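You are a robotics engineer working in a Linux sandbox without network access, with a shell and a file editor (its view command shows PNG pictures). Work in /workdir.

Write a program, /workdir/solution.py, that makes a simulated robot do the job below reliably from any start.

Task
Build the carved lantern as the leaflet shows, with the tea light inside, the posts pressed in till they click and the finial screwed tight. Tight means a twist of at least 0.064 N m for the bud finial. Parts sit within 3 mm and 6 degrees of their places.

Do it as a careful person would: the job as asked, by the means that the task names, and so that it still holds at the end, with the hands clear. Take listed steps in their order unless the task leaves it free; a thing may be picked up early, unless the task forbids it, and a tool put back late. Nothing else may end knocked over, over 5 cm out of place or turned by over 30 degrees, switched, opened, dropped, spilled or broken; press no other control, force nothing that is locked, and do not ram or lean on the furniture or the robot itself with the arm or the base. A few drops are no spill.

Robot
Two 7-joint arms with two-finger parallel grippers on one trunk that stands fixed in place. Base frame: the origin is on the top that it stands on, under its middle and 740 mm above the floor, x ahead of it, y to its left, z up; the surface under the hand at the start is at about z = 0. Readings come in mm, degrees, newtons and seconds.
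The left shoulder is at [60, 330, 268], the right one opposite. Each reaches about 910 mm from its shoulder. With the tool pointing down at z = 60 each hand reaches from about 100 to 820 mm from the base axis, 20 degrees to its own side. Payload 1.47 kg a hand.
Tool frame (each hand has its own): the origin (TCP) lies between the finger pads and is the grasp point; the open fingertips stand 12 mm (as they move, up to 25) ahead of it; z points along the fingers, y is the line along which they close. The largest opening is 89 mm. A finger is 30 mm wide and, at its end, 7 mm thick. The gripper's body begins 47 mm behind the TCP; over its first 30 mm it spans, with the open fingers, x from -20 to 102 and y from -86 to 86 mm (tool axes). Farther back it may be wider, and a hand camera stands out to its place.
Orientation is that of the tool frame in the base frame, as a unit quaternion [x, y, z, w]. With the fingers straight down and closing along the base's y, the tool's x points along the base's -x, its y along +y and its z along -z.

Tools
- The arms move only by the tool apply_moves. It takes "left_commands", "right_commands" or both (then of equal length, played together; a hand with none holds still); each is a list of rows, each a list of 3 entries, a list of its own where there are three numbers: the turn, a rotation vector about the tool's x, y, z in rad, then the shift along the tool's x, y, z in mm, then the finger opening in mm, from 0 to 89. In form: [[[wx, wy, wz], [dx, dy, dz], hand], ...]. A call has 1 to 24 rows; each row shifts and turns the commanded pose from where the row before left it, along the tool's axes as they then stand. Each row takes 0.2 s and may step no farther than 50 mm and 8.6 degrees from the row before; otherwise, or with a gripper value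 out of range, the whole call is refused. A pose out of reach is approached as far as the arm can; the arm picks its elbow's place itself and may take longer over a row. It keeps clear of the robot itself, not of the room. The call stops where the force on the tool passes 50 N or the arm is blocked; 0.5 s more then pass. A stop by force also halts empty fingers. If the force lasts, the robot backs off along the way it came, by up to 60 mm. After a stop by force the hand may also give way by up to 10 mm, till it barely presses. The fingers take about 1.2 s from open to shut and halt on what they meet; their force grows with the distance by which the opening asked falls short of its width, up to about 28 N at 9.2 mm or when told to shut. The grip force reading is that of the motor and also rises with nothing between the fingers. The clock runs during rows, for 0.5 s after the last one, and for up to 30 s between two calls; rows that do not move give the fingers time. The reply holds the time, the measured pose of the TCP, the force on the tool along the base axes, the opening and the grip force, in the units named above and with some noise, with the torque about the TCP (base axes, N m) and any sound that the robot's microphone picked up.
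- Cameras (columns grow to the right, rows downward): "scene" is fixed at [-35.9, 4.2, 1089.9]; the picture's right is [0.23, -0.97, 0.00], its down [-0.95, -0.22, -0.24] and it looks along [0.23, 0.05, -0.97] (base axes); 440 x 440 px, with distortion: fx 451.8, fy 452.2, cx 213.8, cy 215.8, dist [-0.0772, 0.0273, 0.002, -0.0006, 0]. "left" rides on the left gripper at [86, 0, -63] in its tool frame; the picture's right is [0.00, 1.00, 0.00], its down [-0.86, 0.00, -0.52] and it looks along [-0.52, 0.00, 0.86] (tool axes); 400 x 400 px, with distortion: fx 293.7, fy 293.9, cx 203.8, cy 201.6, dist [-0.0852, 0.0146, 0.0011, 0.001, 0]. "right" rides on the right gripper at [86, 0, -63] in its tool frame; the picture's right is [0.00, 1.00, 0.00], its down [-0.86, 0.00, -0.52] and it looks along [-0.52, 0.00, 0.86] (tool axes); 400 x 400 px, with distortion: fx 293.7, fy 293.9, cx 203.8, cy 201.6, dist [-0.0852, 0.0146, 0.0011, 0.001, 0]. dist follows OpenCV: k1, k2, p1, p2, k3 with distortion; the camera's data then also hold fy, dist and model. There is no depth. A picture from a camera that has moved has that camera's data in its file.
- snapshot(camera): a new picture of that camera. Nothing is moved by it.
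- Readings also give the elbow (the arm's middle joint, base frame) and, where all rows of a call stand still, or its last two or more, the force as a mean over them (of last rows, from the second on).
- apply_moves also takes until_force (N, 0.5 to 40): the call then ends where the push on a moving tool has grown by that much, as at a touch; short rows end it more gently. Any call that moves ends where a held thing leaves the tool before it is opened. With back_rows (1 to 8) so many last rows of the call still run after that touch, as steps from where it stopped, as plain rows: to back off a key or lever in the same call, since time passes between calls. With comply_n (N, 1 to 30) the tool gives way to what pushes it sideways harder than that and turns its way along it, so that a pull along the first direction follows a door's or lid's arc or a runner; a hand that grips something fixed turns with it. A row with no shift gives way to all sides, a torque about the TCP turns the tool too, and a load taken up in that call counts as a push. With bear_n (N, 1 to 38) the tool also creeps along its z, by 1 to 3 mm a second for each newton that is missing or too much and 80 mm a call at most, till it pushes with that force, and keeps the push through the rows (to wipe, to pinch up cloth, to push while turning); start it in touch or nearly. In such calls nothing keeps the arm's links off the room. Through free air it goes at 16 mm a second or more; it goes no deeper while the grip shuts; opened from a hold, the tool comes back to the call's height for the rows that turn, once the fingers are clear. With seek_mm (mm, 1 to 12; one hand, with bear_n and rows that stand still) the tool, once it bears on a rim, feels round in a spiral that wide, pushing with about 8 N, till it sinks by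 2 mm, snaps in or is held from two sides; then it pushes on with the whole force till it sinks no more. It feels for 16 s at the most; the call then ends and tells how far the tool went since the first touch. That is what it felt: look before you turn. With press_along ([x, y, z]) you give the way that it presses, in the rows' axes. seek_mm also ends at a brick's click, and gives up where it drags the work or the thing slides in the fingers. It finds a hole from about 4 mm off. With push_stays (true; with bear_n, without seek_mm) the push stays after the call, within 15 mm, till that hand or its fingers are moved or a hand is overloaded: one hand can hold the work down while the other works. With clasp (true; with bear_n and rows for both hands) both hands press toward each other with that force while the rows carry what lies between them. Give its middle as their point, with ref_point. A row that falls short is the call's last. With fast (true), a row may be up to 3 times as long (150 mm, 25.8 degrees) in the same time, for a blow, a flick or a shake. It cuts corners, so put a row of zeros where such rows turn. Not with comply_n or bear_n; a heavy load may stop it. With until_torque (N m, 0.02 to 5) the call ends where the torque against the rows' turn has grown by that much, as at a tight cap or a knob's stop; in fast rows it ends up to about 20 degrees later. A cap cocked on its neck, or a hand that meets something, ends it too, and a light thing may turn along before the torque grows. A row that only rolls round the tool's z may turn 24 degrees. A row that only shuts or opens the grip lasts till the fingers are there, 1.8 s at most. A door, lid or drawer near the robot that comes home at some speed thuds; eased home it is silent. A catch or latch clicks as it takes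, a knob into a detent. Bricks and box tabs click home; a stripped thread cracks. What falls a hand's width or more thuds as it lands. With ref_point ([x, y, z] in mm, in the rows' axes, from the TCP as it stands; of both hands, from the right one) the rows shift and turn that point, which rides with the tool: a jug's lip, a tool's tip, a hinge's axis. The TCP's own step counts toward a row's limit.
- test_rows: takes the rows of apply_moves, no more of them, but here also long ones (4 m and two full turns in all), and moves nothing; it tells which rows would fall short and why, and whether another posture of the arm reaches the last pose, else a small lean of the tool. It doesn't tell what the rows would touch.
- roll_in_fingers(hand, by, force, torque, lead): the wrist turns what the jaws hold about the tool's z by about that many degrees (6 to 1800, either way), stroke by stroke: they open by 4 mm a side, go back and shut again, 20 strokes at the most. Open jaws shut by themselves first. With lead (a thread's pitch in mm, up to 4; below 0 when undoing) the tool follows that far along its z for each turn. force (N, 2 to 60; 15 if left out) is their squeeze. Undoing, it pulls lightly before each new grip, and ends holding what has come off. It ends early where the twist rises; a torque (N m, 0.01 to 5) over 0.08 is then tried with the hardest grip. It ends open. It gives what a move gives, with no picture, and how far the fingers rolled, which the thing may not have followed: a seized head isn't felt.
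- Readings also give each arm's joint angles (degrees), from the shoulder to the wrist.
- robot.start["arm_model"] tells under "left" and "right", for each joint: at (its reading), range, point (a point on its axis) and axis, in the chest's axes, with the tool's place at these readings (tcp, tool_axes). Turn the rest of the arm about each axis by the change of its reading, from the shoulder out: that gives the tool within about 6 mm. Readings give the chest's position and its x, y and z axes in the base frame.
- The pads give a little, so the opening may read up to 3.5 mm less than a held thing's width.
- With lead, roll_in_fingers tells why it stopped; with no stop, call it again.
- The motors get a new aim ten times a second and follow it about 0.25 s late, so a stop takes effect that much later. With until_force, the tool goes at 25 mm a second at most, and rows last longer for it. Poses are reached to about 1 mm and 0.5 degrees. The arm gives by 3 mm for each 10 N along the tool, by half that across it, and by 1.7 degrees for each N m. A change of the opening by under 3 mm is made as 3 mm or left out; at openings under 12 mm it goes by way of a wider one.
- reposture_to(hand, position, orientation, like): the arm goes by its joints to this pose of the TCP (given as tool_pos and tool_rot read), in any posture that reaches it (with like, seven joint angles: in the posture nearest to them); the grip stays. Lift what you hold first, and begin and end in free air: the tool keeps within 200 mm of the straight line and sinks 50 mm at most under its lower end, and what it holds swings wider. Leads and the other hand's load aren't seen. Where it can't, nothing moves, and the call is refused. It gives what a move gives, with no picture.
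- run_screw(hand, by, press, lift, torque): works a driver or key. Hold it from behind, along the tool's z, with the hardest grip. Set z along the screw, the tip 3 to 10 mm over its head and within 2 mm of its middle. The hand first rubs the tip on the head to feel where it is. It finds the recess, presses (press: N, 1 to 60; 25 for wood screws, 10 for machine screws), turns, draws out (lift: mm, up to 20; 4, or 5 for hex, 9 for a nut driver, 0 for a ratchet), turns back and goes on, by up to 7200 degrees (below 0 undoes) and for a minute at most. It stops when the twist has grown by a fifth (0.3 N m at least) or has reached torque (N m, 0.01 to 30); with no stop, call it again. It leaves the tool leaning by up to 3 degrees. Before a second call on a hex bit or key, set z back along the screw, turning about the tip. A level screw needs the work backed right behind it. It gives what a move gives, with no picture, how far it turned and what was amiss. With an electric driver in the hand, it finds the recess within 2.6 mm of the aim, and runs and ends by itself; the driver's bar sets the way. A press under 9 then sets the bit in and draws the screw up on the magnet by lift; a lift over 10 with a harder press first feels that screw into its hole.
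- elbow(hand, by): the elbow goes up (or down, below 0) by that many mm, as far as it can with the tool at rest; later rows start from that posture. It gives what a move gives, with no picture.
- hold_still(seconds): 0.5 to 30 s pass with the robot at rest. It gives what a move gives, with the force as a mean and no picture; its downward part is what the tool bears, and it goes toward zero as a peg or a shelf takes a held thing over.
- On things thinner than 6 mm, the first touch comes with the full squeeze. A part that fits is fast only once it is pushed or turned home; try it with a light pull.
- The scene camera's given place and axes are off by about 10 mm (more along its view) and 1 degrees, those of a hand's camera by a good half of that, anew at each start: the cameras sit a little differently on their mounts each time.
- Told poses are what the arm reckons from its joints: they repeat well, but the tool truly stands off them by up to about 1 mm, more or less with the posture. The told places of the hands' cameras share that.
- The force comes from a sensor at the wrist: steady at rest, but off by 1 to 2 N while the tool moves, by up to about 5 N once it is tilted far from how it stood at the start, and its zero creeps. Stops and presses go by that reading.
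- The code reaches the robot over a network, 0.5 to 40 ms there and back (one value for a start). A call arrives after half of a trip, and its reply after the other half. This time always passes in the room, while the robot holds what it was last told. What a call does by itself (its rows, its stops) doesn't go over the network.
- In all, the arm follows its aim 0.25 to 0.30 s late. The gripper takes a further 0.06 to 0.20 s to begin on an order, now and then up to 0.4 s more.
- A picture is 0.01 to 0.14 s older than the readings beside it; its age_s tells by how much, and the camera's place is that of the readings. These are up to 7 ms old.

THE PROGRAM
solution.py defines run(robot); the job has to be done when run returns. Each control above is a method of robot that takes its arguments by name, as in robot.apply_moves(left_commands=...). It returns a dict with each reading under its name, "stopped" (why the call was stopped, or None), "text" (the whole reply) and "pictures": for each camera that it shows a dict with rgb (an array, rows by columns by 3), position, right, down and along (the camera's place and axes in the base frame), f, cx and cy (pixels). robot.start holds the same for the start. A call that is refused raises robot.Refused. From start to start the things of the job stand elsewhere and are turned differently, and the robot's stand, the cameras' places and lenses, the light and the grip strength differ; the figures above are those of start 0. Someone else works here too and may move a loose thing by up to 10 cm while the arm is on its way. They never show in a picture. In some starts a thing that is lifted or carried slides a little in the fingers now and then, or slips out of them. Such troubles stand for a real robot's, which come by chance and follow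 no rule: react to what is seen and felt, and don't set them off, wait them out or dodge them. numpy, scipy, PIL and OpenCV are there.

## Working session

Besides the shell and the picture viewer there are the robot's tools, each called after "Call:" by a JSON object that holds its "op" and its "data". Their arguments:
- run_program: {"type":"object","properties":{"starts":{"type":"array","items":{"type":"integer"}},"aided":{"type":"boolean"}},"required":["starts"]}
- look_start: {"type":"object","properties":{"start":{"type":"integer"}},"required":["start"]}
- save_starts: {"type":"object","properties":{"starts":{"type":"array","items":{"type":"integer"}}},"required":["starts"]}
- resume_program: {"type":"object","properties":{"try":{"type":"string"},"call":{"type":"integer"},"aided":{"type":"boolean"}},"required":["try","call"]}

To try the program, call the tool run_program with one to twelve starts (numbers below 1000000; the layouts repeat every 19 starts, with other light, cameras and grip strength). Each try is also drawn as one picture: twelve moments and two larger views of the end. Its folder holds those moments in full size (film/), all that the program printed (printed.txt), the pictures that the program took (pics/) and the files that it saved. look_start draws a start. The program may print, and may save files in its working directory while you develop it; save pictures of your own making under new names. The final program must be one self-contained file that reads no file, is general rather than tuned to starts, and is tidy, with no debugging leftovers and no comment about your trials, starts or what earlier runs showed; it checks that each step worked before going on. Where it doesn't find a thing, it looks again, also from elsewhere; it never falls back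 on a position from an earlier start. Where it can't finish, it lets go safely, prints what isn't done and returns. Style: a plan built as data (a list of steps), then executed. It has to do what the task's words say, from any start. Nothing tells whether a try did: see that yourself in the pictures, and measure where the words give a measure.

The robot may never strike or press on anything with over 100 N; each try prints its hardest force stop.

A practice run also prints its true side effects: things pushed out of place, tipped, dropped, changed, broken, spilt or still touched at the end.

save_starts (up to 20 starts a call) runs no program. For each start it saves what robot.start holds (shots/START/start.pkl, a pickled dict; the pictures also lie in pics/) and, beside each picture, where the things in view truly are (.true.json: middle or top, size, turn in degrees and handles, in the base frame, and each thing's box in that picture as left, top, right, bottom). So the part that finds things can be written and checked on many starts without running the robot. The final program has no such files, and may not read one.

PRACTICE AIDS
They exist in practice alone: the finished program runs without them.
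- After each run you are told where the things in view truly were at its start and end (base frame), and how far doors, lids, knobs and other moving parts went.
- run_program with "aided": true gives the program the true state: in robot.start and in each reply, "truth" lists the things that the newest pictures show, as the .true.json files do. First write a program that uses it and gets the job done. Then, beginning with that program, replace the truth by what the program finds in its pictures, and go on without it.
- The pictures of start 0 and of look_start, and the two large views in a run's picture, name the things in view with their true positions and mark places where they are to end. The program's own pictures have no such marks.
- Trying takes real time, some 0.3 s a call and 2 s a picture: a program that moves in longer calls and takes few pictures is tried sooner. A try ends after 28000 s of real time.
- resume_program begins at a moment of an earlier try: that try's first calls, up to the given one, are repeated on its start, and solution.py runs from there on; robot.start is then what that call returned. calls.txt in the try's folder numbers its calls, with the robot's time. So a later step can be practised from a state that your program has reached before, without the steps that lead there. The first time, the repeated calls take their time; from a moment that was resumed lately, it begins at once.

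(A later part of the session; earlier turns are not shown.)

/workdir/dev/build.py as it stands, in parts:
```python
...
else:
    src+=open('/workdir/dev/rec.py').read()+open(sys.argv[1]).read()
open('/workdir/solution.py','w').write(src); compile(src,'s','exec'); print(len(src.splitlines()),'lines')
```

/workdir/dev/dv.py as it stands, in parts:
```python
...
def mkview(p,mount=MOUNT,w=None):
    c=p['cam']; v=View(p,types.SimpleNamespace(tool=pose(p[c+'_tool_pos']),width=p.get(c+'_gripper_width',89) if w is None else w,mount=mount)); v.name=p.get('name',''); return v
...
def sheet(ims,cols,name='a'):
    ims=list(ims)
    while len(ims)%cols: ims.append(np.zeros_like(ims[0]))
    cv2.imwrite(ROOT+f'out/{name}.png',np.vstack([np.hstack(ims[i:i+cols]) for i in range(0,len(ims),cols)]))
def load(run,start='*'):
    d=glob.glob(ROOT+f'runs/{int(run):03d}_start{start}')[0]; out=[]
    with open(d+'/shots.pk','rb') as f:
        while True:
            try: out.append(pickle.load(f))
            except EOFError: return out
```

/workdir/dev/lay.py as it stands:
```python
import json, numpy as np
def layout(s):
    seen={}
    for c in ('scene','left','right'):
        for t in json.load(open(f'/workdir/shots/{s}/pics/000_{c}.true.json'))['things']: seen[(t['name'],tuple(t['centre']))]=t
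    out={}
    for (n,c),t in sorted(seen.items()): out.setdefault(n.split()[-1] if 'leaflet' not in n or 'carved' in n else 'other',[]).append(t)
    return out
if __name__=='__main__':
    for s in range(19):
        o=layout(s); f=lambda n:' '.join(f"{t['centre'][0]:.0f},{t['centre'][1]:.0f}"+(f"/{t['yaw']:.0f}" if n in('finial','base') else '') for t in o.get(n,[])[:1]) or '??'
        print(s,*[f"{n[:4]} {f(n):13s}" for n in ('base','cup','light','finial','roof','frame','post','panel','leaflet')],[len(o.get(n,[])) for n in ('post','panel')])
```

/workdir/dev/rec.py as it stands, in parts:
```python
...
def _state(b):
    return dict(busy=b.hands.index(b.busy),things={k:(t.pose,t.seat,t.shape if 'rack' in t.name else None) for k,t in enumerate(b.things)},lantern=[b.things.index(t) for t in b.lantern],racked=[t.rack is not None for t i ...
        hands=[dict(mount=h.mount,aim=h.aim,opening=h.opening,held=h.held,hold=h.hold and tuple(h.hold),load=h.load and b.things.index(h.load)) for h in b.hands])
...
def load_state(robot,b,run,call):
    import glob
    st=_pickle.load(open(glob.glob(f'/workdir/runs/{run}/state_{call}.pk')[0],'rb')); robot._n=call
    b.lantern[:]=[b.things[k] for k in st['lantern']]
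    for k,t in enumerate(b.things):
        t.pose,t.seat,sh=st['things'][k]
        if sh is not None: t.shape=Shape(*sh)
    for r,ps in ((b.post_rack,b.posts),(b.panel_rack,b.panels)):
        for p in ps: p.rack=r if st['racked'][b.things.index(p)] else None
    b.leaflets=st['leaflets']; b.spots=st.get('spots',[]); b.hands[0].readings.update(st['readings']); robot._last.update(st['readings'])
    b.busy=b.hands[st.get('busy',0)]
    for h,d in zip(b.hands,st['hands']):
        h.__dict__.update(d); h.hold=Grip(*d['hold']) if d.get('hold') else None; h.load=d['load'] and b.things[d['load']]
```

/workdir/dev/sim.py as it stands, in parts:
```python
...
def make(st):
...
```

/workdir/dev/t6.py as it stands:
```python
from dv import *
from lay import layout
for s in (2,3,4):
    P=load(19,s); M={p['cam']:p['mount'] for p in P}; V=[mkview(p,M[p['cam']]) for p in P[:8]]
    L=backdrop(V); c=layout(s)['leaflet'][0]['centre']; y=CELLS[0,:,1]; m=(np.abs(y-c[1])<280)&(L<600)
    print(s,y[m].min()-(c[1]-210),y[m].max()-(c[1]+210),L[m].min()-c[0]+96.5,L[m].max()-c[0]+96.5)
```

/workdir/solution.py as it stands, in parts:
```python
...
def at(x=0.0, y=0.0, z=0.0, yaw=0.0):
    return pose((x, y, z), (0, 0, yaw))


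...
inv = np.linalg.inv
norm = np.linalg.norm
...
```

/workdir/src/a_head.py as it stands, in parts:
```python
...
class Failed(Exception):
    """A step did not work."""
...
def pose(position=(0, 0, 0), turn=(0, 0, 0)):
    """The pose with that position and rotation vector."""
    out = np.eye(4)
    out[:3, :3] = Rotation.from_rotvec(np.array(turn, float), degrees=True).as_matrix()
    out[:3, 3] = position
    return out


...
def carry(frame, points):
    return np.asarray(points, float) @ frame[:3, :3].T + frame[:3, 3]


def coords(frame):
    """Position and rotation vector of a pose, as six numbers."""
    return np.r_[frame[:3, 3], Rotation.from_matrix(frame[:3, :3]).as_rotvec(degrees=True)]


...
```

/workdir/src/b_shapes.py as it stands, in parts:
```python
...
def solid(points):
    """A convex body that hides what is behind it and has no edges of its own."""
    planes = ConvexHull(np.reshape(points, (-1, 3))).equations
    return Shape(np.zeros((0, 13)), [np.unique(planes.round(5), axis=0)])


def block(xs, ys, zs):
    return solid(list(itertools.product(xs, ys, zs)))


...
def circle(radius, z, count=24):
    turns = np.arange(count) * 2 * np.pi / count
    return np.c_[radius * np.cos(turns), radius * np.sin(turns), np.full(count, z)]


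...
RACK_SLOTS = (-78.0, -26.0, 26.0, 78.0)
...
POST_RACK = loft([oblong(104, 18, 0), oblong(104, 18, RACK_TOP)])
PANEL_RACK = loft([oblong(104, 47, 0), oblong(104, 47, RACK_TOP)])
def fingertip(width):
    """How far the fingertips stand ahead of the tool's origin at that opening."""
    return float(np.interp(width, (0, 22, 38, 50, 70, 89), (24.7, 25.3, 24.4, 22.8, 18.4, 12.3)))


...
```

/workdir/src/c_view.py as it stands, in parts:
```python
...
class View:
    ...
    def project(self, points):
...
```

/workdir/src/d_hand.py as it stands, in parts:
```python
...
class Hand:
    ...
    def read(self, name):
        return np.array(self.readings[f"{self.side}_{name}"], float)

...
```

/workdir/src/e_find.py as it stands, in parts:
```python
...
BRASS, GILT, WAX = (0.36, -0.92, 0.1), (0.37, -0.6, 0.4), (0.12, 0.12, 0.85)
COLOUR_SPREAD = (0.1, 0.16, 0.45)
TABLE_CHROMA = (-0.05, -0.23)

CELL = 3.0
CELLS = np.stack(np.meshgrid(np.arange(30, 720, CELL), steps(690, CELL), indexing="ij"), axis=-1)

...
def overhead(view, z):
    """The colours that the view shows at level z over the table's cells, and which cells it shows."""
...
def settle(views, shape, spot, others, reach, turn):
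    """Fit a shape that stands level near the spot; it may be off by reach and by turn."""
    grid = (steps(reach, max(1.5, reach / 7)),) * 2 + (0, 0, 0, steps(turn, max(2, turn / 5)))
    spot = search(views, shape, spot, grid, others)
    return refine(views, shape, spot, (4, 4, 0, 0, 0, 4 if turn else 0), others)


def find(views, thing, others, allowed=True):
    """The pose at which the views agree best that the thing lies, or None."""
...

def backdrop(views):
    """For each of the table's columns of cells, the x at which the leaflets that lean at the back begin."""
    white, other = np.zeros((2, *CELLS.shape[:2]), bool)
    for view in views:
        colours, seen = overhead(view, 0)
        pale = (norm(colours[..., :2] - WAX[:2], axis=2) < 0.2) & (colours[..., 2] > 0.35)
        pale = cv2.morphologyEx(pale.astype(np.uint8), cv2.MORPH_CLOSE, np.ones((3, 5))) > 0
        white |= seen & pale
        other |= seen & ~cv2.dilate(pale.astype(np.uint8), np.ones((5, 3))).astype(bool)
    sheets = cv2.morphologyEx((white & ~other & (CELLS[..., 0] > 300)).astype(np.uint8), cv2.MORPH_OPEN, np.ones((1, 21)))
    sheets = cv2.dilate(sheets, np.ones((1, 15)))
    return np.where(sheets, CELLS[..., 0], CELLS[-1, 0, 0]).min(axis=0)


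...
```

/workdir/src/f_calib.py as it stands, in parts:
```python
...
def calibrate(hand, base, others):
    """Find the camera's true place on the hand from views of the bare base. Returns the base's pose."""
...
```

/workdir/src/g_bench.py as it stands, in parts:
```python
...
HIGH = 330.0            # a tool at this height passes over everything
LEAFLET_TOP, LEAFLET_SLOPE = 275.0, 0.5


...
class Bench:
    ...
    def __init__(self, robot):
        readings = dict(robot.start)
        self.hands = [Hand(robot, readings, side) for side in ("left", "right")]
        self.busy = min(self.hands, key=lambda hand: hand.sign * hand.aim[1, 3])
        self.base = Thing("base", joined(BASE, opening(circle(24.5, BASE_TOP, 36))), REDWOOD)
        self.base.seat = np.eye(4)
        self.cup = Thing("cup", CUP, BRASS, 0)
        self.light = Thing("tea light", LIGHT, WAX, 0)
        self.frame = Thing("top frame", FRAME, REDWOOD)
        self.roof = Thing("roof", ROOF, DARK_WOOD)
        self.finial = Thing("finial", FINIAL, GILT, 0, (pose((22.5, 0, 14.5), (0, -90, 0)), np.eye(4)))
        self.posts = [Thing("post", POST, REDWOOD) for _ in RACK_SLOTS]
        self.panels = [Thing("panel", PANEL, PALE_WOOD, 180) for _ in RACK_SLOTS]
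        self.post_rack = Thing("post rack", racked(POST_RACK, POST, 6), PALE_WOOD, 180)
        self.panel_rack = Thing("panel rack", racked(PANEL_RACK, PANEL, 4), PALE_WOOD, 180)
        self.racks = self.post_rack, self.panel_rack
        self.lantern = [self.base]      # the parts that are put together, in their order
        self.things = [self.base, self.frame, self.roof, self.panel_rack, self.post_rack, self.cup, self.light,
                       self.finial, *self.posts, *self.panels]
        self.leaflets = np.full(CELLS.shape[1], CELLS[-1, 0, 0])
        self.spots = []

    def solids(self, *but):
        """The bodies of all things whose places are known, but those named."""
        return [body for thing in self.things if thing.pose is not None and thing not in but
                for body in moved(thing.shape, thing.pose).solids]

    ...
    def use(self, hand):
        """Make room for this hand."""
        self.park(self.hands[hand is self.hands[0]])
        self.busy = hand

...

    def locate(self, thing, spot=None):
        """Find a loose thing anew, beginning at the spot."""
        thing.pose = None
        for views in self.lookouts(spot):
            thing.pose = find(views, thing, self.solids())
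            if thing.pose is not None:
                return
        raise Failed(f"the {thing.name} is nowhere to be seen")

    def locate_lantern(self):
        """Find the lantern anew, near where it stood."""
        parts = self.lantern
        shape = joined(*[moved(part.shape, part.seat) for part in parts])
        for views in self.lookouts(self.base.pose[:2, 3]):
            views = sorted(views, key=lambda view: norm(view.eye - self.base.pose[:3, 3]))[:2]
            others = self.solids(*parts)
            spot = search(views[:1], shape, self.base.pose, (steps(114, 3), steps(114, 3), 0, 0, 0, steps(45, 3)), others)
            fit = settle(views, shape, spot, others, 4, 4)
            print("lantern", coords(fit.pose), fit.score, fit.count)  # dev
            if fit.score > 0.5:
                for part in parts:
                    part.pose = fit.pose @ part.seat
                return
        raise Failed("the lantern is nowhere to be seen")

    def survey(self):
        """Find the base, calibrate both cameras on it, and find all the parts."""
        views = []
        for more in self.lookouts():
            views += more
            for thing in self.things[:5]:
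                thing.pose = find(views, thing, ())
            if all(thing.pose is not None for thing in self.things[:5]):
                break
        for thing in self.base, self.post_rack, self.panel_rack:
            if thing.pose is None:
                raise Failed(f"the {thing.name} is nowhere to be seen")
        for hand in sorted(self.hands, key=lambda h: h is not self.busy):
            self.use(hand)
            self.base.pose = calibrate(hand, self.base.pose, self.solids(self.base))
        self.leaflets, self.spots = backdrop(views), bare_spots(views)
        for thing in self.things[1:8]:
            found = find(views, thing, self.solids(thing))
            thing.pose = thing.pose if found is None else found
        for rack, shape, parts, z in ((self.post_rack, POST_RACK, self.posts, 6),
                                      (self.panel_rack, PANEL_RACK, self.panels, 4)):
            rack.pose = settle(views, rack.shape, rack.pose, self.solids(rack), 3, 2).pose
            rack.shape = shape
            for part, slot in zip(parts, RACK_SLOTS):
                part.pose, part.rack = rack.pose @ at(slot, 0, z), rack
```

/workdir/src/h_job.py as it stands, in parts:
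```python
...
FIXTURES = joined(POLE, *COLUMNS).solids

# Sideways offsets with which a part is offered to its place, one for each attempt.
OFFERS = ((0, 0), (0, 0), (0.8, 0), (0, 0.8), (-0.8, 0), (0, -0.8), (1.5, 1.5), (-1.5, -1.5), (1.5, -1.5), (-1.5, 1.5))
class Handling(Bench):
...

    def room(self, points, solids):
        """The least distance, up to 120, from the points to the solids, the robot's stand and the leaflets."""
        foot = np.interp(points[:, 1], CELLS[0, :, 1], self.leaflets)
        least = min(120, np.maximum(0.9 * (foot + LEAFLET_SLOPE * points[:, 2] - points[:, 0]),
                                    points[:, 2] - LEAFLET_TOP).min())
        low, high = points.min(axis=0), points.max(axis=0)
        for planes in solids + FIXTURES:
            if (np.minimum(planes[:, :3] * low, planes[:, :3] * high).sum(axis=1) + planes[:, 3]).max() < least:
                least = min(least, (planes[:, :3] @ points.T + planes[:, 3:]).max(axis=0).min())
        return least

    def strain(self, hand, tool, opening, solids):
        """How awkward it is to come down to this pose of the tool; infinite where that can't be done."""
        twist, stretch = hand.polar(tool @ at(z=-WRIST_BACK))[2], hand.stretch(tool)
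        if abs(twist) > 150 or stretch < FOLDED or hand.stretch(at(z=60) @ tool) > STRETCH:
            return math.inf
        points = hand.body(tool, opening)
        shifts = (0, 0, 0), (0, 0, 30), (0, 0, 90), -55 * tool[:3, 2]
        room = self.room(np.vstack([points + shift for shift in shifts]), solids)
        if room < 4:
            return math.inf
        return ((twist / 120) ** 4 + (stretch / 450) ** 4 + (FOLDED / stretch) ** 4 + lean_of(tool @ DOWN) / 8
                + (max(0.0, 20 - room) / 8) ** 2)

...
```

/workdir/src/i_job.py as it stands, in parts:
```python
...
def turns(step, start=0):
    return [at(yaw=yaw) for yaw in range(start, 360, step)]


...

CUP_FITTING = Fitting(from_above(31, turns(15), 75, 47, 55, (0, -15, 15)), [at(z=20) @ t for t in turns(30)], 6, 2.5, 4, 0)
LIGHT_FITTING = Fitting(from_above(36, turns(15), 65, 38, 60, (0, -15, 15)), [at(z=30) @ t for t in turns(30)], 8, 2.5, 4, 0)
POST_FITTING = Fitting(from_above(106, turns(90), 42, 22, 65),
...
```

```bash
cd /workdir && python3 - <<'EOF'
p='src/e_find.py'; s=open(p).read()
s=s.replace('''    sheets = cv2.morphologyEx((white & ~other & (CELLS[..., 0] > 300)).astype(np.uint8), cv2.MORPH_OPEN, np.ones((1, 21)))
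    sheets = cv2.dilate(sheets, np.ones((1, 15)))
''','''    sheets = cv2.erode((white & ~other & (CELLS[..., 0] > 300)).astype(np.uint8), np.ones((1, 21)))
    sheets = cv2.erode(cv2.dilate(sheets, np.ones((1, 63))), np.ones((1, 41)))
''')
open(p,'w').write(s)
p='src/i_job.py'; s=open(p).read()
s=s.replace("turns(15), 75, 47","turns(15), 65, 47").replace("turns(15), 65, 38","turns(15), 55, 38")
open(p,'w').write(s)
EOF
cd dev; sed -i 's/<222,/<215,/' sim.py; python3 t6.py; python3 sim.py 1 4 11 14 17 0
```

```text
2 -5.0 4.0 -0.5 -0.5
3 -6.0 3.0 0.5 3.5
4 -4.0 5.0 0.5 42.5
1 5s cupL21>L5 ligR27>R6 finL73*>L37(618)* finR58*>R43* posL18>L39 posL18>L39 posL30>L18 posL41>L20 panR15>R16 panR14>R16 panR15>R16 panR59>R16 fraL23>L20 rooL63>L40 finR120>R11
4 5s cupL24>L5 ligL16>L6 finL6*>L56* finL56*>L17* posL18>L39 posL18>L20 posL27>L39 posL53>L20 panL15>L16 panR14>R16 panR15>R16 panR14>R16 fraR23>R20 rooR30(567)>R40 finL51>L11
11 5s cupL31>L5 ligL5*>L7* finL21>L51 finL55*>L50* posL18>L39 posL18>L39 posL18>L20 posL66>L20 panR15>R16 panR25>R16 panR15>R16 panR65>R16 fraR120>R20 rooL38(149)>L40 finL57>L11
14 5s cupL5>L5 ligL29>L6 finR21(579)>R45 finR56*>R33* posL18>L39 posL18>L20 posL18>L39 posL58>L20 panR15>R16 panR15>R16 panR15>R16 panR65>R16 fraR104>R20 rooR68>R40 finR95>R11
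17 4s cupR17>R5 ligL8>L6 finL88*>L66* posL18>L35 posL30>L20 posL18>L39 posL66>L20 panR15>R16 panR14>R16 panR15>R16 panR65>R16 fraR94>R20 rooR29(622)>R40 finL95>L11
0 5s cupL23>L5(162) ligL22>L6(166) posL22>L39 finL6>L49 finL21*>L26* posL22>L20 posR18>R23 posR56>R20 panL15>L16 panL15>L16 panL15>L16 panL65>L13(162) fraR100>R20 rooL32(144)>L40 finL88>L11
```

```bash
cd /workdir/dev && cat > t6.py <<'EOF'
from dv import *
ims=[]
for r,s in ((19,2),(19,3),(19,4),(11,26)):
    P=load(r,s); M={p['cam']:p['mount'] for p in P}; V=[mkview(p,M[p['cam']]) for p in P[:8]]
    bare=np.zeros(CELLS.shape[:2],bool); anyseen=bare.copy(); mos=np.zeros(CELLS.shape[:2]+(3,),np.float32); w=np.zeros(CELLS.shape[:2])
    for v in V:
        c,seen=overhead(v,0); bare|=seen&(norm(c[...,:2],axis=2)<0.2)&(c[...,2]<0.6); anyseen|=seen
        px=v.project(np.dstack([CELLS,np.zeros(CELLS.shape[:2])])).astype(np.float32); im=cv2.remap(v.rgb,px,None,cv2.INTER_LINEAR)
        k=seen/(1+norm(px-200,axis=2)); m=k>w; mos[m]=im[m]; w=np.maximum(w,k)
    a=np.clip(mos[...,::-1]*1.2,0,255).astype(np.uint8); b=np.zeros_like(a); b[bare]=(0,120,0); b[~bare&anyseen]=(255,255,255)
    ims+=[cv2.resize(x[::-1,::-1],None,fx=1.7,fy=1.7,interpolation=cv2.INTER_NEAREST) for x in (a,b)]
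sheet(ims,2)
EOF
python3 t6.py
```

```text
(no output)
```

View /workdir/out/a.png

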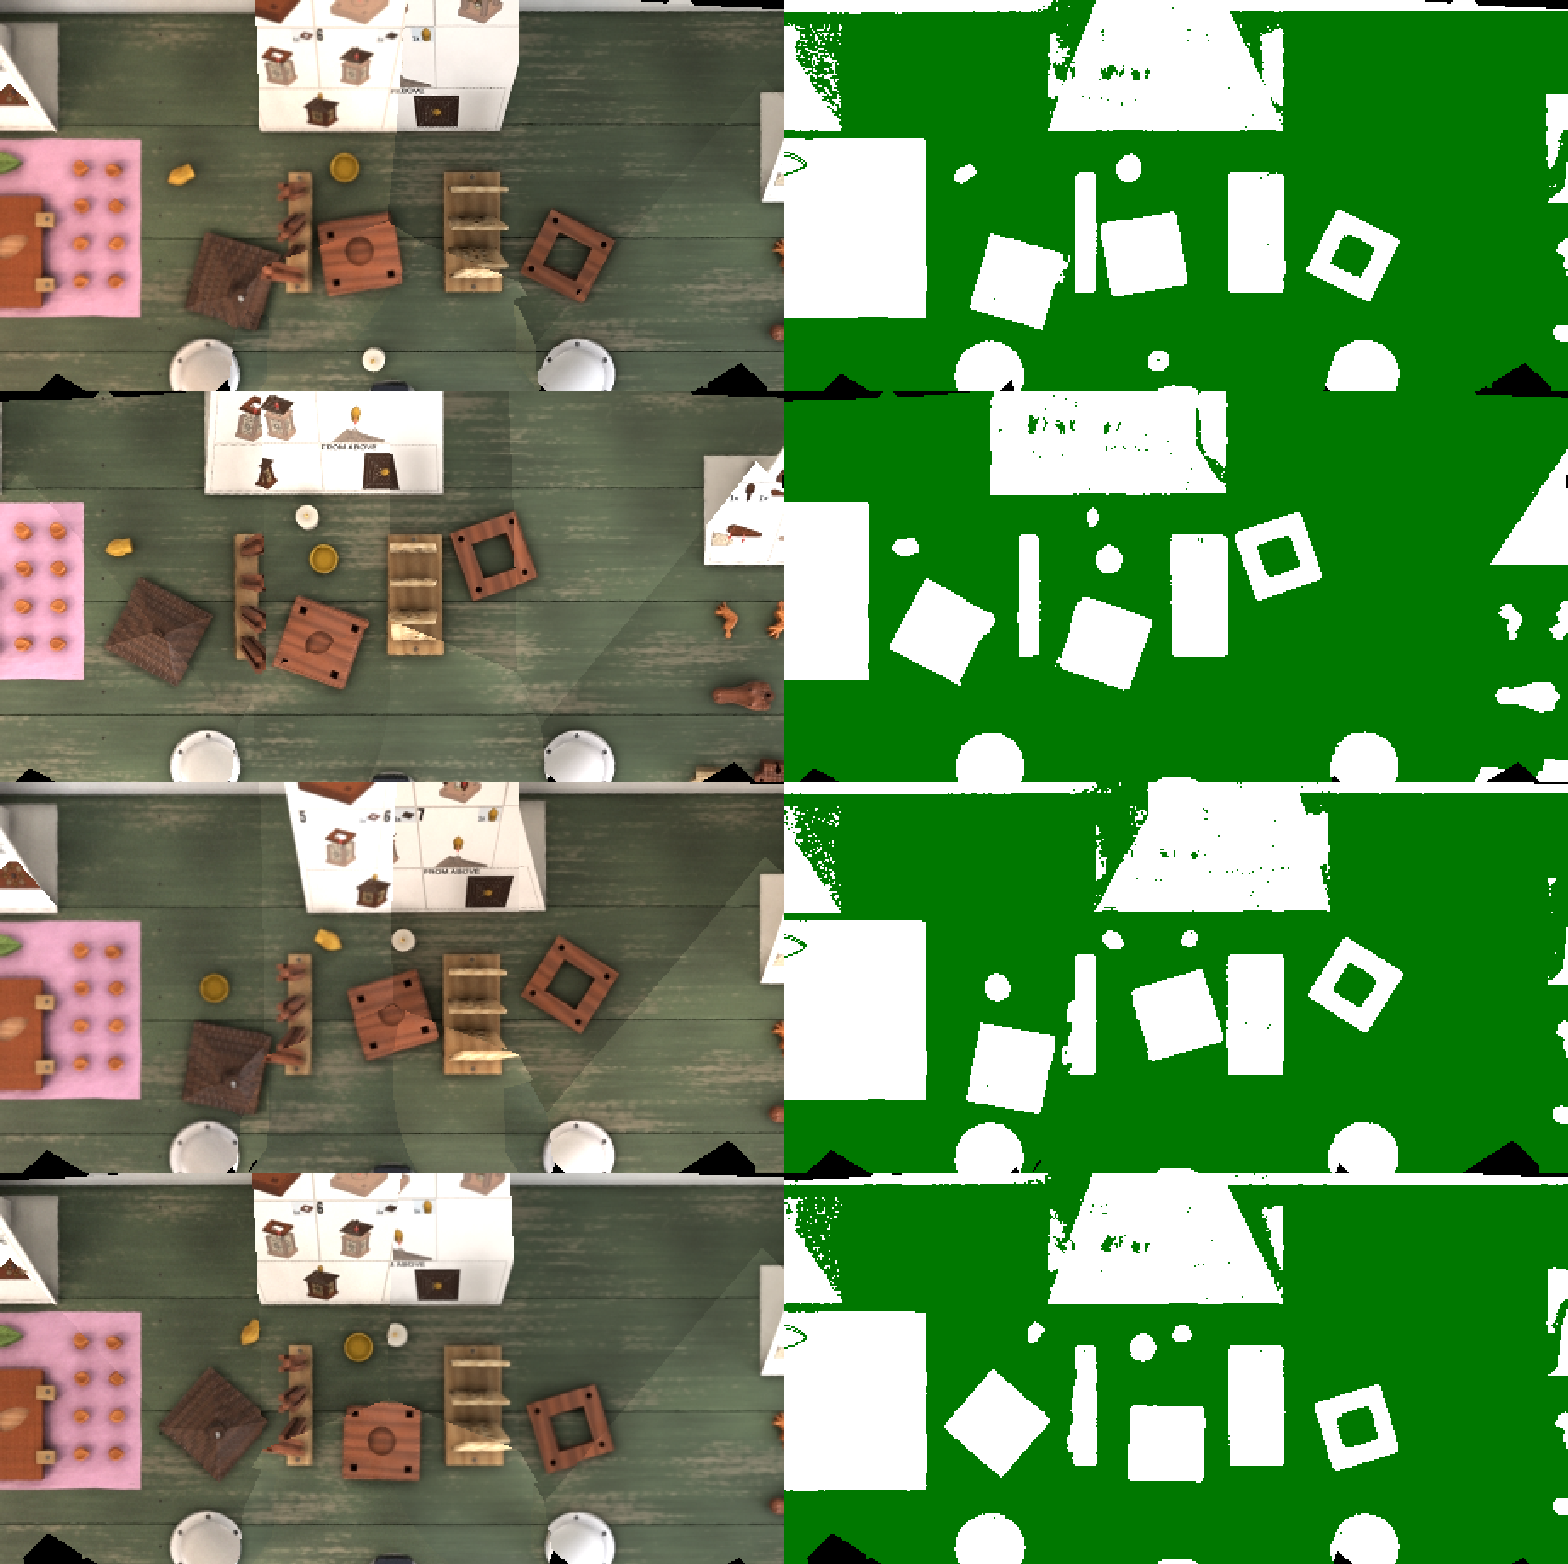

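```bash
cd /workdir && python3 - <<'EOF'
p='src/e_find.py'; s=open(p).read()
a=s.index("def backdrop(")
s=s[:a]+'''def share(views, test):
    """For each of the table's cells, the share of the views that show it in a colour which passes the test."""
    looks = [overhead(view, 0) for view in views]
    return sum(seen & test(colours) for colours, seen in looks) / np.maximum(sum(seen for _, seen in looks), 1)


def tinted(chroma, darkest, brightest):
    return lambda c: (norm(c[..., :2] - chroma, axis=2) < 0.2) & (darkest < c[..., 2]) & (c[..., 2] < brightest)


def scenery(views, known):
    """Bodies for what else is on the table, tents for leaflets and low blocks for the rest, and some bare spots."""
    bare = cv2.morphologyEx(np.uint8(share(views, tinted((0, 0), -9, 0.6)) > 0), cv2.MORPH_CLOSE, np.ones((3, 3)))
    roomy = CELL * cv2.distanceTransform(bare, cv2.DIST_L2, 3) > 50
    roomy &= (np.abs(CELLS[..., 0] - 340) < 190) & (np.abs(CELLS[..., 1]) < 560)
    paper = share(views, tinted(WAX[:2], 0.35, 9))
    unknown = (bare == 0) & (share(views, tinted(MAT[:2], -9, 9)) == 0) & (np.abs(CELLS[..., 0] - 370) < 260)
    for planes, z in itertools.product(known, (10, 30)):
        unknown &= (CELLS @ planes[:, :2].T + z * planes[:, 2] + planes[:, 3]).max(axis=2) > 12
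    count, labels = cv2.connectedComponents(cv2.morphologyEx(np.uint8(unknown), cv2.MORPH_OPEN, np.ones((4, 4))))
    bodies = []
    for blob in (labels == label for label in range(1, count)):
        cells = CELLS[blob]
        (foot, right), (_, left) = cells.min(axis=0) - CELL, cells.max(axis=0)
        if paper[blob].mean() > 0.4 and len(cells) > 150:
            bodies += solid([(foot + x, y, z) for x, z in LEAFLET_SECTION for y in (right, left)]).solids
        else:
            bodies += solid([np.c_[cells, np.full(len(cells), z)] for z in (0, CLUTTER_HEIGHT)]).solids
    return bodies, list(CELLS[::10, ::10][roomy[::10, ::10]])
'''
s=s.replace("COLOUR_SPREAD =","MAT = (0.42, 0.45, 0.5)\nCOLOUR_SPREAD =")
s=s.replace("CELL = 3.0\n","LEAFLET_SECTION = ((0, 0), (134, 268), (200, 268), (200, 0))      # x from its foot, and z\nCLUTTER_HEIGHT = 28.0\n\nCELL = 3.0\n")
open(p,'w').write(s)

p='src/h_job.py'; s=open(p).read()
a=s.index("POLE = "); b=s.index("# Sideways offsets")
fixtures=s[a:b]; s=s[:a]+s[b:]
a=s.index("    def room("); b=s.index("    def strain(")
s=s[:a]+'''    def room(self, points, solids):
        """The least distance, up to 120, from the points to the solids, the robot's stand and the scenery."""
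        least, low, high = 120.0, points.min(axis=0), points.max(axis=0)
        for planes in solids + FIXTURES + self.scenery:
            if (np.minimum(planes[:, :3] * low, planes[:, :3] * high).sum(axis=1) + planes[:, 3]).max() < least:
                least = min(least, (planes[:, :3] @ points.T + planes[:, 3:]).max(axis=0).min())
        return least

'''+s[b:]
open(p,'w').write(s)

p='src/g_bench.py'; s=open(p).read()
s=s.replace("LEAFLET_TOP, LEAFLET_SLOPE = 275.0, 0.5\n","\n"+fixtures.rstrip()+"\n")
s=s.replace('''        self.leaflets = np.full(CELLS.shape[1], CELLS[-1, 0, 0])
        self.spots = []
''','''        self.scenery = []               # bodies for whatever else is on the table
        self.spots = []                 # places where something can be set down
''')
a=s.index("    def survey(")
s=s[:a]+'''    def find_all(self, things, views, lookouts):
        """Find the things in the views, adding more views for as long as one of them is missing."""
        for more in itertools.chain([[]], lookouts):
            views += more
            for thing in things:
                thing.pose = find(views, thing, self.solids(thing))
            missing = [thing.name for thing in things if thing.pose is None]
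            if not missing:
                return
        raise Failed(f"the {missing[0]} is nowhere to be seen")

    def survey(self):
        """Find the base, calibrate both cameras on it, and find everything else."""
        views, lookouts = [], self.lookouts()
        for thing in self.things:
            thing.pose = None
        self.find_all([self.base], views, lookouts)
        for rack in self.racks:
            rack.pose = find(views, rack, ())
        for hand in sorted(self.hands, key=lambda h: h is not self.busy):
            self.use(hand)
            self.base.pose = calibrate(hand, self.base.pose, self.solids(self.base))
        self.find_all([self.frame, self.roof, *self.racks, self.cup, self.light, self.finial], views, lookouts)
        for rack, shape, parts, z in ((self.post_rack, POST_RACK, self.posts, 6),
                                      (self.panel_rack, PANEL_RACK, self.panels, 4)):
            rack.pose = settle(views, rack.shape, rack.pose, self.solids(rack), 3, 2).pose
            rack.shape = shape
            for part, slot in zip(parts, RACK_SLOTS):
                part.pose, part.rack = rack.pose @ at(slot, 0, z), rack
        self.scenery, self.spots = scenery(views, self.solids() + FIXTURES)
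'''
a=s.index("    def locate(self"); b=s.index("    def locate_lantern(")
s=s[:a]+'''    def locate(self, thing, spot=None):
        """Find a loose thing anew, beginning at the spot."""
        thing.pose = None
        for views in self.lookouts(spot):
            thing.pose = find(views, thing, self.solids())
            if thing.pose is not None:
                return
        raise Failed(f"the {thing.name} is nowhere to be seen")

'''+s[b:]
open(p,'w').write(s)
p='dev/rec.py'; s=open(p).read()
s=s.replace("leaflets=b.leaflets","scenery=b.scenery").replace("b.leaflets=st['leaflets']","b.scenery=st['scenery']"); open(p,'w').write(s)
p='dev/sim.py'; s=open(p).read()
s=s.replace("j.leaflets=np.where(np.abs(CELLS[0,:,1]-c[1])<215,c[0]-96,j.leaflets)","j.scenery=solid([(c[0]-98+x,c[1]+y,z) for x,z in LEAFLET_SECTION for y in (-212,212)]).solids+block((170,450),(j.post_rack.pose[1,3]+310,900),(0,28)).solids")
open(p,'w').write(s)
EOF
cd dev && cat > t6.py <<'EOF'
from dv import *
from lay import layout
from sim import make
ims=[]
for r,s in ((19,2),(19,3),(19,4),(11,26)):
    P=load(r,s); M={p['cam']:p['mount'] for p in P}; V=[mkview(p,M[p['cam']]) for p in P[:8]]; j=make(s%19)
    c,seen=overhead(V[5],0); m=seen&(np.abs(CELLS[...,0]-300)<100)&(np.abs(CELLS[...,1]-j.post_rack.pose[1,3]-330)<30); print('mat',np.median(c[m],0))
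    t=time.time(); B,S=scenery(V,j.solids()+FIXTURES); print(len(B),len(S),time.time()-t, layout(s%19)['leaflet'][0]['centre'])
    b=np.zeros(CELLS.shape[:2]+(3,),np.uint8)
    for col,so in (((0,160,0),j.solids()+FIXTURES),((255,255,255),B)):
        for pl in so: b[(CELLS@pl[:,:2].T+10*pl[:,2]+pl[:,3]).max(2)<0]=col
    for pl in B:
        if (pl[:,2]*100+pl[:,3]<0)[np.abs(pl[:,2])>.99].all(): m=(CELLS@pl[:,:2].T+.1*pl[:,2]+pl[:,3]).max(2)<=0.5; print('  tent',CELLS[m].min(0),CELLS[m].max(0))
    for q in S: b[int((q[0]-30)/3),int(q[1]/3+230)]=(0,0,255)
    ims.append(cv2.resize(b[::-1,::-1],None,fx=1.5,fy=1.5,interpolation=cv2.INTER_NEAREST))
sheet(ims,2)
EOF
python3 t6.py; python3 sim.py | cut -c1-120
```

```text
mat [0.37 0.35 0.56]
17 111 2.550224542617798 [583.0, 20.0, 133.0]
  tent [ 429. -690.] [ 627. -651.]
  tent [ 489. -189.] [687. 228.]
  tent [489. 594.] [687. 690.]
mat [0.37 0.35 0.54]
14 152 2.296506643295288 [633.0, 120.0, 133.0]
  tent [ 414. -690.] [ 612. -558.]
  tent [537. -87.] [717. 330.]
mat [0.38 0.35 0.54]
16 109 2.4634227752685547 [585.0, -62.0, 133.0]
  tent [ 492. -270.] [690. 135.]
  tent [489. 597.] [687. 690.]
mat [0.37 0.35 0.58]
18 101 2.284982204437256 [583.0, 20.0, 133.0]
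  tent [ 363. -690.] [ 561. -666.]
  tent [ 456. -690.] [ 654. -654.]
  tent [ 489. -183.] [687. 228.]
  tent [492. 594.] [690. 690.]
0 5s cupL23>L5(162) ligL20>L6(166) posL22>L39 finL5*>L34* finL41*>L26* posL22>L20 posR18>R23 posR56>R20 panL15>L16 panL1
1 5s cupL19>L5 ligR27>R6 posL18>L39 posL18>L39 posL30>L18 posL39>L20 panR15>R16 panR14>R16 panR15>R16 panR59>R16 fraL23>
2 5s cupL14>L5 ligL13>L6 finL26>L23 finL23*>L39* posL18>L39 posL30>L18 posL18>L20 posL59>L20 panL15>L16 panL15>L16 panR1
3 5s cupL20>L5 ligL15>L6 finL10>L59 finR29*>R35* posL18>L39 posL18>L20 posL18>L39 posL57>L20 panL15>L16 panL15>L16 panL1
4 5s cupL24>L5 ligL16>L6 finR6*>R47* finR32*>R36* posL18>L39 posL18>L20 posL27>L39 posL53>L20 panL15>L16 panR14>R16 panR
5 5s cupL18>L5 ligL28>L6 finR21>R64 finR51*>R27* posL18>L39 posL18>L20 posL18>L39 posL51>L20 panR15>R16 panR15>R16 panR1
6 4s cupR23>R5 ligR15>R6 finL18(167)>L45(579) finR19*>R71* posL18>L39 posL18>L39 posL43>L18 posL62>L20 panL15>L16 panR15
7 5s cupL23>L5 ligL17>L6 finR21(617)>R55 finR60*>R38* posL18>L39 posL18>L39 posL18>L20 posL61>L20 panL15>L16 panR15>R16 
8 4s cupL23>L5 ligR48>R6 finR7*>R40* posR18>R39 posR18>R39 posR18>R20 posR66>R18 panR15>R16 panR46>R16 panR15>R16 panR65
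9 5s cupR22>R5 ligL13>L6 finR12*>R27* posL18>L39 posL18>L20 posL43>L20 posL59>L20 panL15>L16 panR15>R16 panR15>R16 panR4
10 4s cupL17>L5 ligR52>R6 finR9*>R47* posL18>L39 posL18>L20 posL18>L39 posL65>L20 panR15>R16 panR22>R16 panR15>R16 panR6
11 4s cupL31>L5 ligL5*>L7* finL21>L42 finL44*>L17* posL18>L39 posL18>L39 posL18>L20 posL66>L20 panR15>R16 panR25>R16 pan
12 5s cupL15>L5 ligL19>L6 finR17(627)*>R111* finR120*>R59* posL18>L39 posL18>L39 posL30>L18 posL60>L20 panR15>R16 panR15
13 5s cupL16>L5 ligL21>L6 finR15>R69 finR50*>R30* posL18>L39 posL18>L39 posL18>L39 posL58>L20 panL15>L16 panL15>L16 panR
14 4s cupL5>L5 ligL27>L6 finR21(579)>R45 finR56*>R33* posL18>L39 posL18>L20 posL18>L39 posL58>L20 panR15>R16 panR15>R16 
15 5s cupL28>L5 ligR21>R6 finL31(146)>L31 finR29*>R22* posL18>L39 posL18>L20 posL18>L32 posL61>L20 panL15>L16 panL15>L16
16 4s cupR33>R5(157) ligR30>R6(160) finL27*>L8* posR18>R39 posR18>R37 posR18>R20 posL66>L20 panR15>R16 panR46>R16(167) p
17 3s cupR17>R5 ligL8>L6 finL81*>L14* posL18>L35 posL30>L20 posL18>L39 posL65>L20 panR15>R16 panR14>R16 panR15>R16 panR6
18 4s cupR24>R5 ligR16>R6 finR23*>R41* posR18>R39 posR18>R18 posR18>R20 posR66>R18 panR15>R16 panR25>R16 panR15>R16 panR
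```

View /workdir/out/a.png

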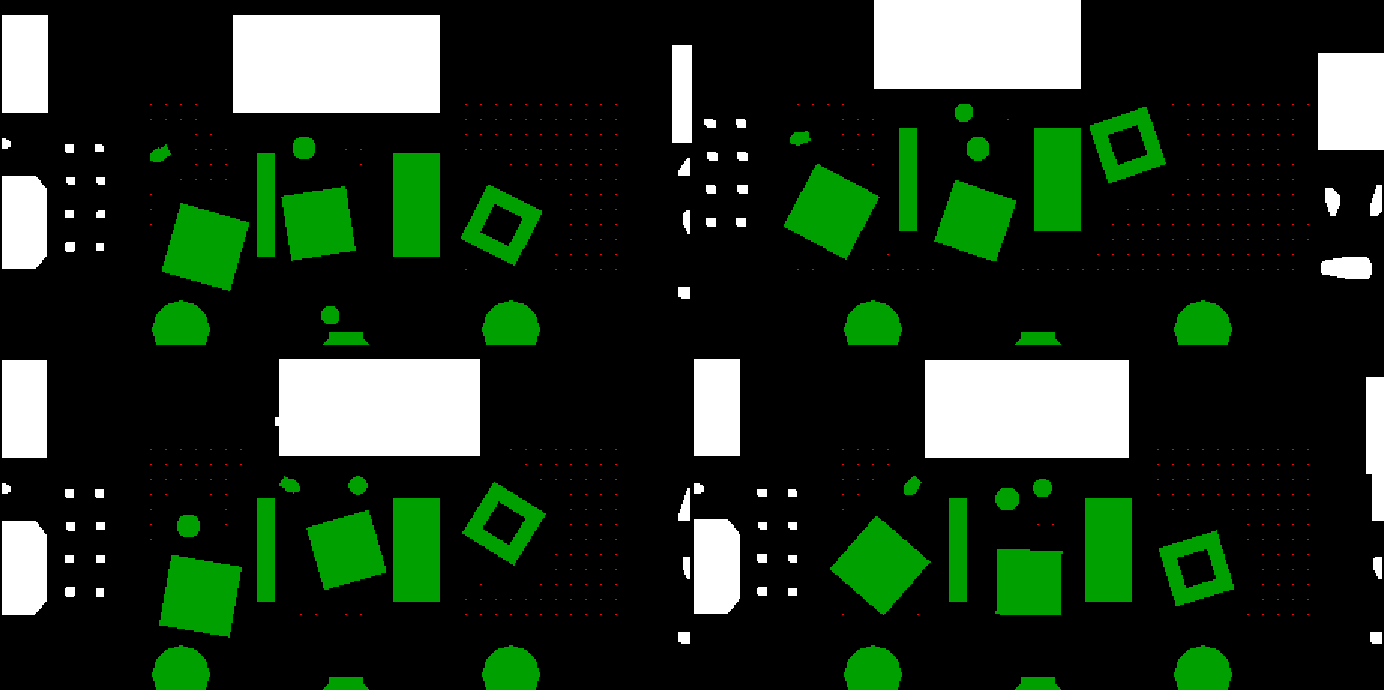

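```bash
cd /workdir && python3 - <<'EOF'
p='src/e_find.py'; s=open(p).read()
s=s.replace("MAT = (0.42, 0.45, 0.5)","MAT = (0.37, 0.35, 0.55)")
s=s.replace('''np.uint8(unknown), cv2.MORPH_OPEN, np.ones((4, 4))))''','''np.uint8(unknown), cv2.MORPH_OPEN, np.ones((3, 3))))''')
s=s.replace('''    for blob in (labels == label for label in range(1, count)):
        cells = CELLS[blob]
        (foot, right), (_, left) = cells.min(axis=0) - CELL, cells.max(axis=0)
        if paper[blob].mean() > 0.4 and len(cells) > 150:
            bodies += solid([(foot + x, y, z) for x, z in LEAFLET_SECTION for y in (right, left)]).solids
        else:
            bodies += solid([np.c_[cells, np.full(len(cells), z)] for z in (0, CLUTTER_HEIGHT)]).solids
''','''    for blob in (labels == label for label in range(1, count)):
        grown = cv2.dilate(np.uint8(blob), np.ones((5, 5))) > 0
        if paper[blob].mean() > 0.4 and blob.sum() > 150:
            (foot, right), (_, left) = CELLS[grown & unknown].min(axis=0) - 2, CELLS[grown & unknown].max(axis=0) + 2
            bodies += solid([(foot + x, y, z) for x, z in LEAFLET_SECTION for y in (right, left)]).solids
        elif blob.sum() > 14:
            bodies += solid([np.c_[CELLS[grown], np.full(grown.sum(), z)] for z in (0, CLUTTER_HEIGHT)]).solids
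''')
open(p,'w').write(s)
EOF
cd dev; python3 t6.py | grep -v mat; cat > t7.py <<'EOF'
from dv import *
P=load(11,26); big=[]
for p in P:
    if 'side' not in p['name']: continue
    v=mkview(p,p['mount']); Lt=pose(p['left_tool_pos'],Rotation.from_quat(p['left_tool_rot']).as_rotvec(degrees=True)); w=p['left_gripper_width']
    im=cv2.resize(np.clip(v.rgb[:,:,::-1]*1.7,0,255).astype(np.uint8),(1200,1200),interpolation=cv2.INTER_CUBIC)
    for y in range(-100,101,10):
        for z in range(-90,31,10):
            q=v.project(carry(Lt,[(0,y,z)]))[0]*3+1; cv2.circle(im,tuple(int(t) for t in q),3 if y%50==0 and z%50==0 else 1,(0,255,0),-1)
    c=(v.project(carry(Lt,[(0,0,-60)]))[0]*3).astype(int).clip(400,800)
    big.append(im[c[1]-400:c[1]+400,c[0]-400:c[0]+400][::-1,::-1]); print(p['name'],coords(inv(Lt)@v.camera)[:3])
sheet(big,2,'b')
EOF
python3 t7.py
```

```text
17 111 2.555109739303589 [583.0, 20.0, 133.0]
  tent [ 426. -690.] [ 624. -654.]
  tent [ 489. -189.] [687. 225.]
  tent [489. 594.] [687. 690.]
14 152 2.5046238899230957 [633.0, 120.0, 133.0]
  tent [ 414. -690.] [ 612. -558.]
  tent [537. -87.] [717. 327.]
16 109 2.459852933883667 [585.0, -62.0, 133.0]
  tent [489. 597.] [687. 690.]
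  tent [ 492. -270.] [690. 138.]
18 101 2.4350850582122803 [583.0, 20.0, 133.0]
  tent [ 363. -690.] [ 561. -666.]
  tent [ 447. -690.] [ 645. -657.]
  tent [ 489. -186.] [687. 225.]
  tent [492. 594.] [690. 690.]
c113 side 89 [ -52.29  321.6  -110.78]
c118 side 30 [ -52.79  322.58 -111.92]
```

View /workdir/out/b.png

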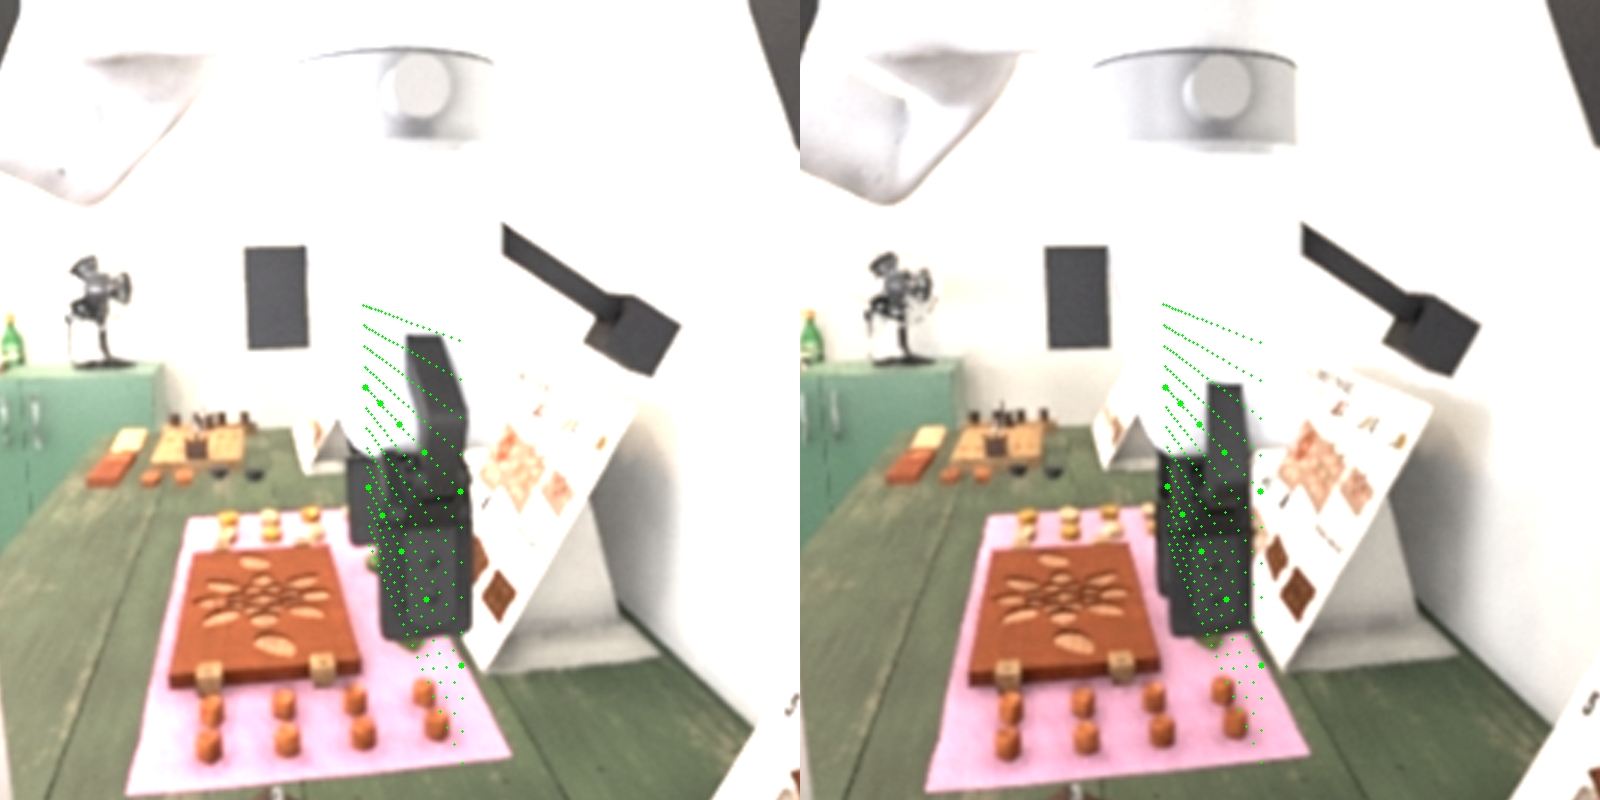

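```bash
cd /workdir/dev; cat > t7.py <<'EOF'
from dv import *
P=load(16,26); big=[]
for p in (P[0],P[4]):
    v=mkview(p,p['mount']); w=p['left_gripper_width']
    im=cv2.resize(np.clip(v.rgb[:,:,::-1]*2.2,0,255).astype(np.uint8),(1600,1600),interpolation=cv2.INTER_CUBIC)
    for y in range(0,61,10):
        for z in range(-70,1,10):
            q=v.project(carry(v.tool,[(15,w/2+y,fingertip(w)+z)]))[0]*4+1.5; cv2.circle(im,tuple(int(t) for t in q),5 if y%30==0 and z%30==0 else 2,(0,255,0),-1)
    big.append(im[800:,800:][::-1,::-1]); print(w)
sheet(big,2,'b')
EOF
python3 t7.py
```

```text
55.1
39.9
```

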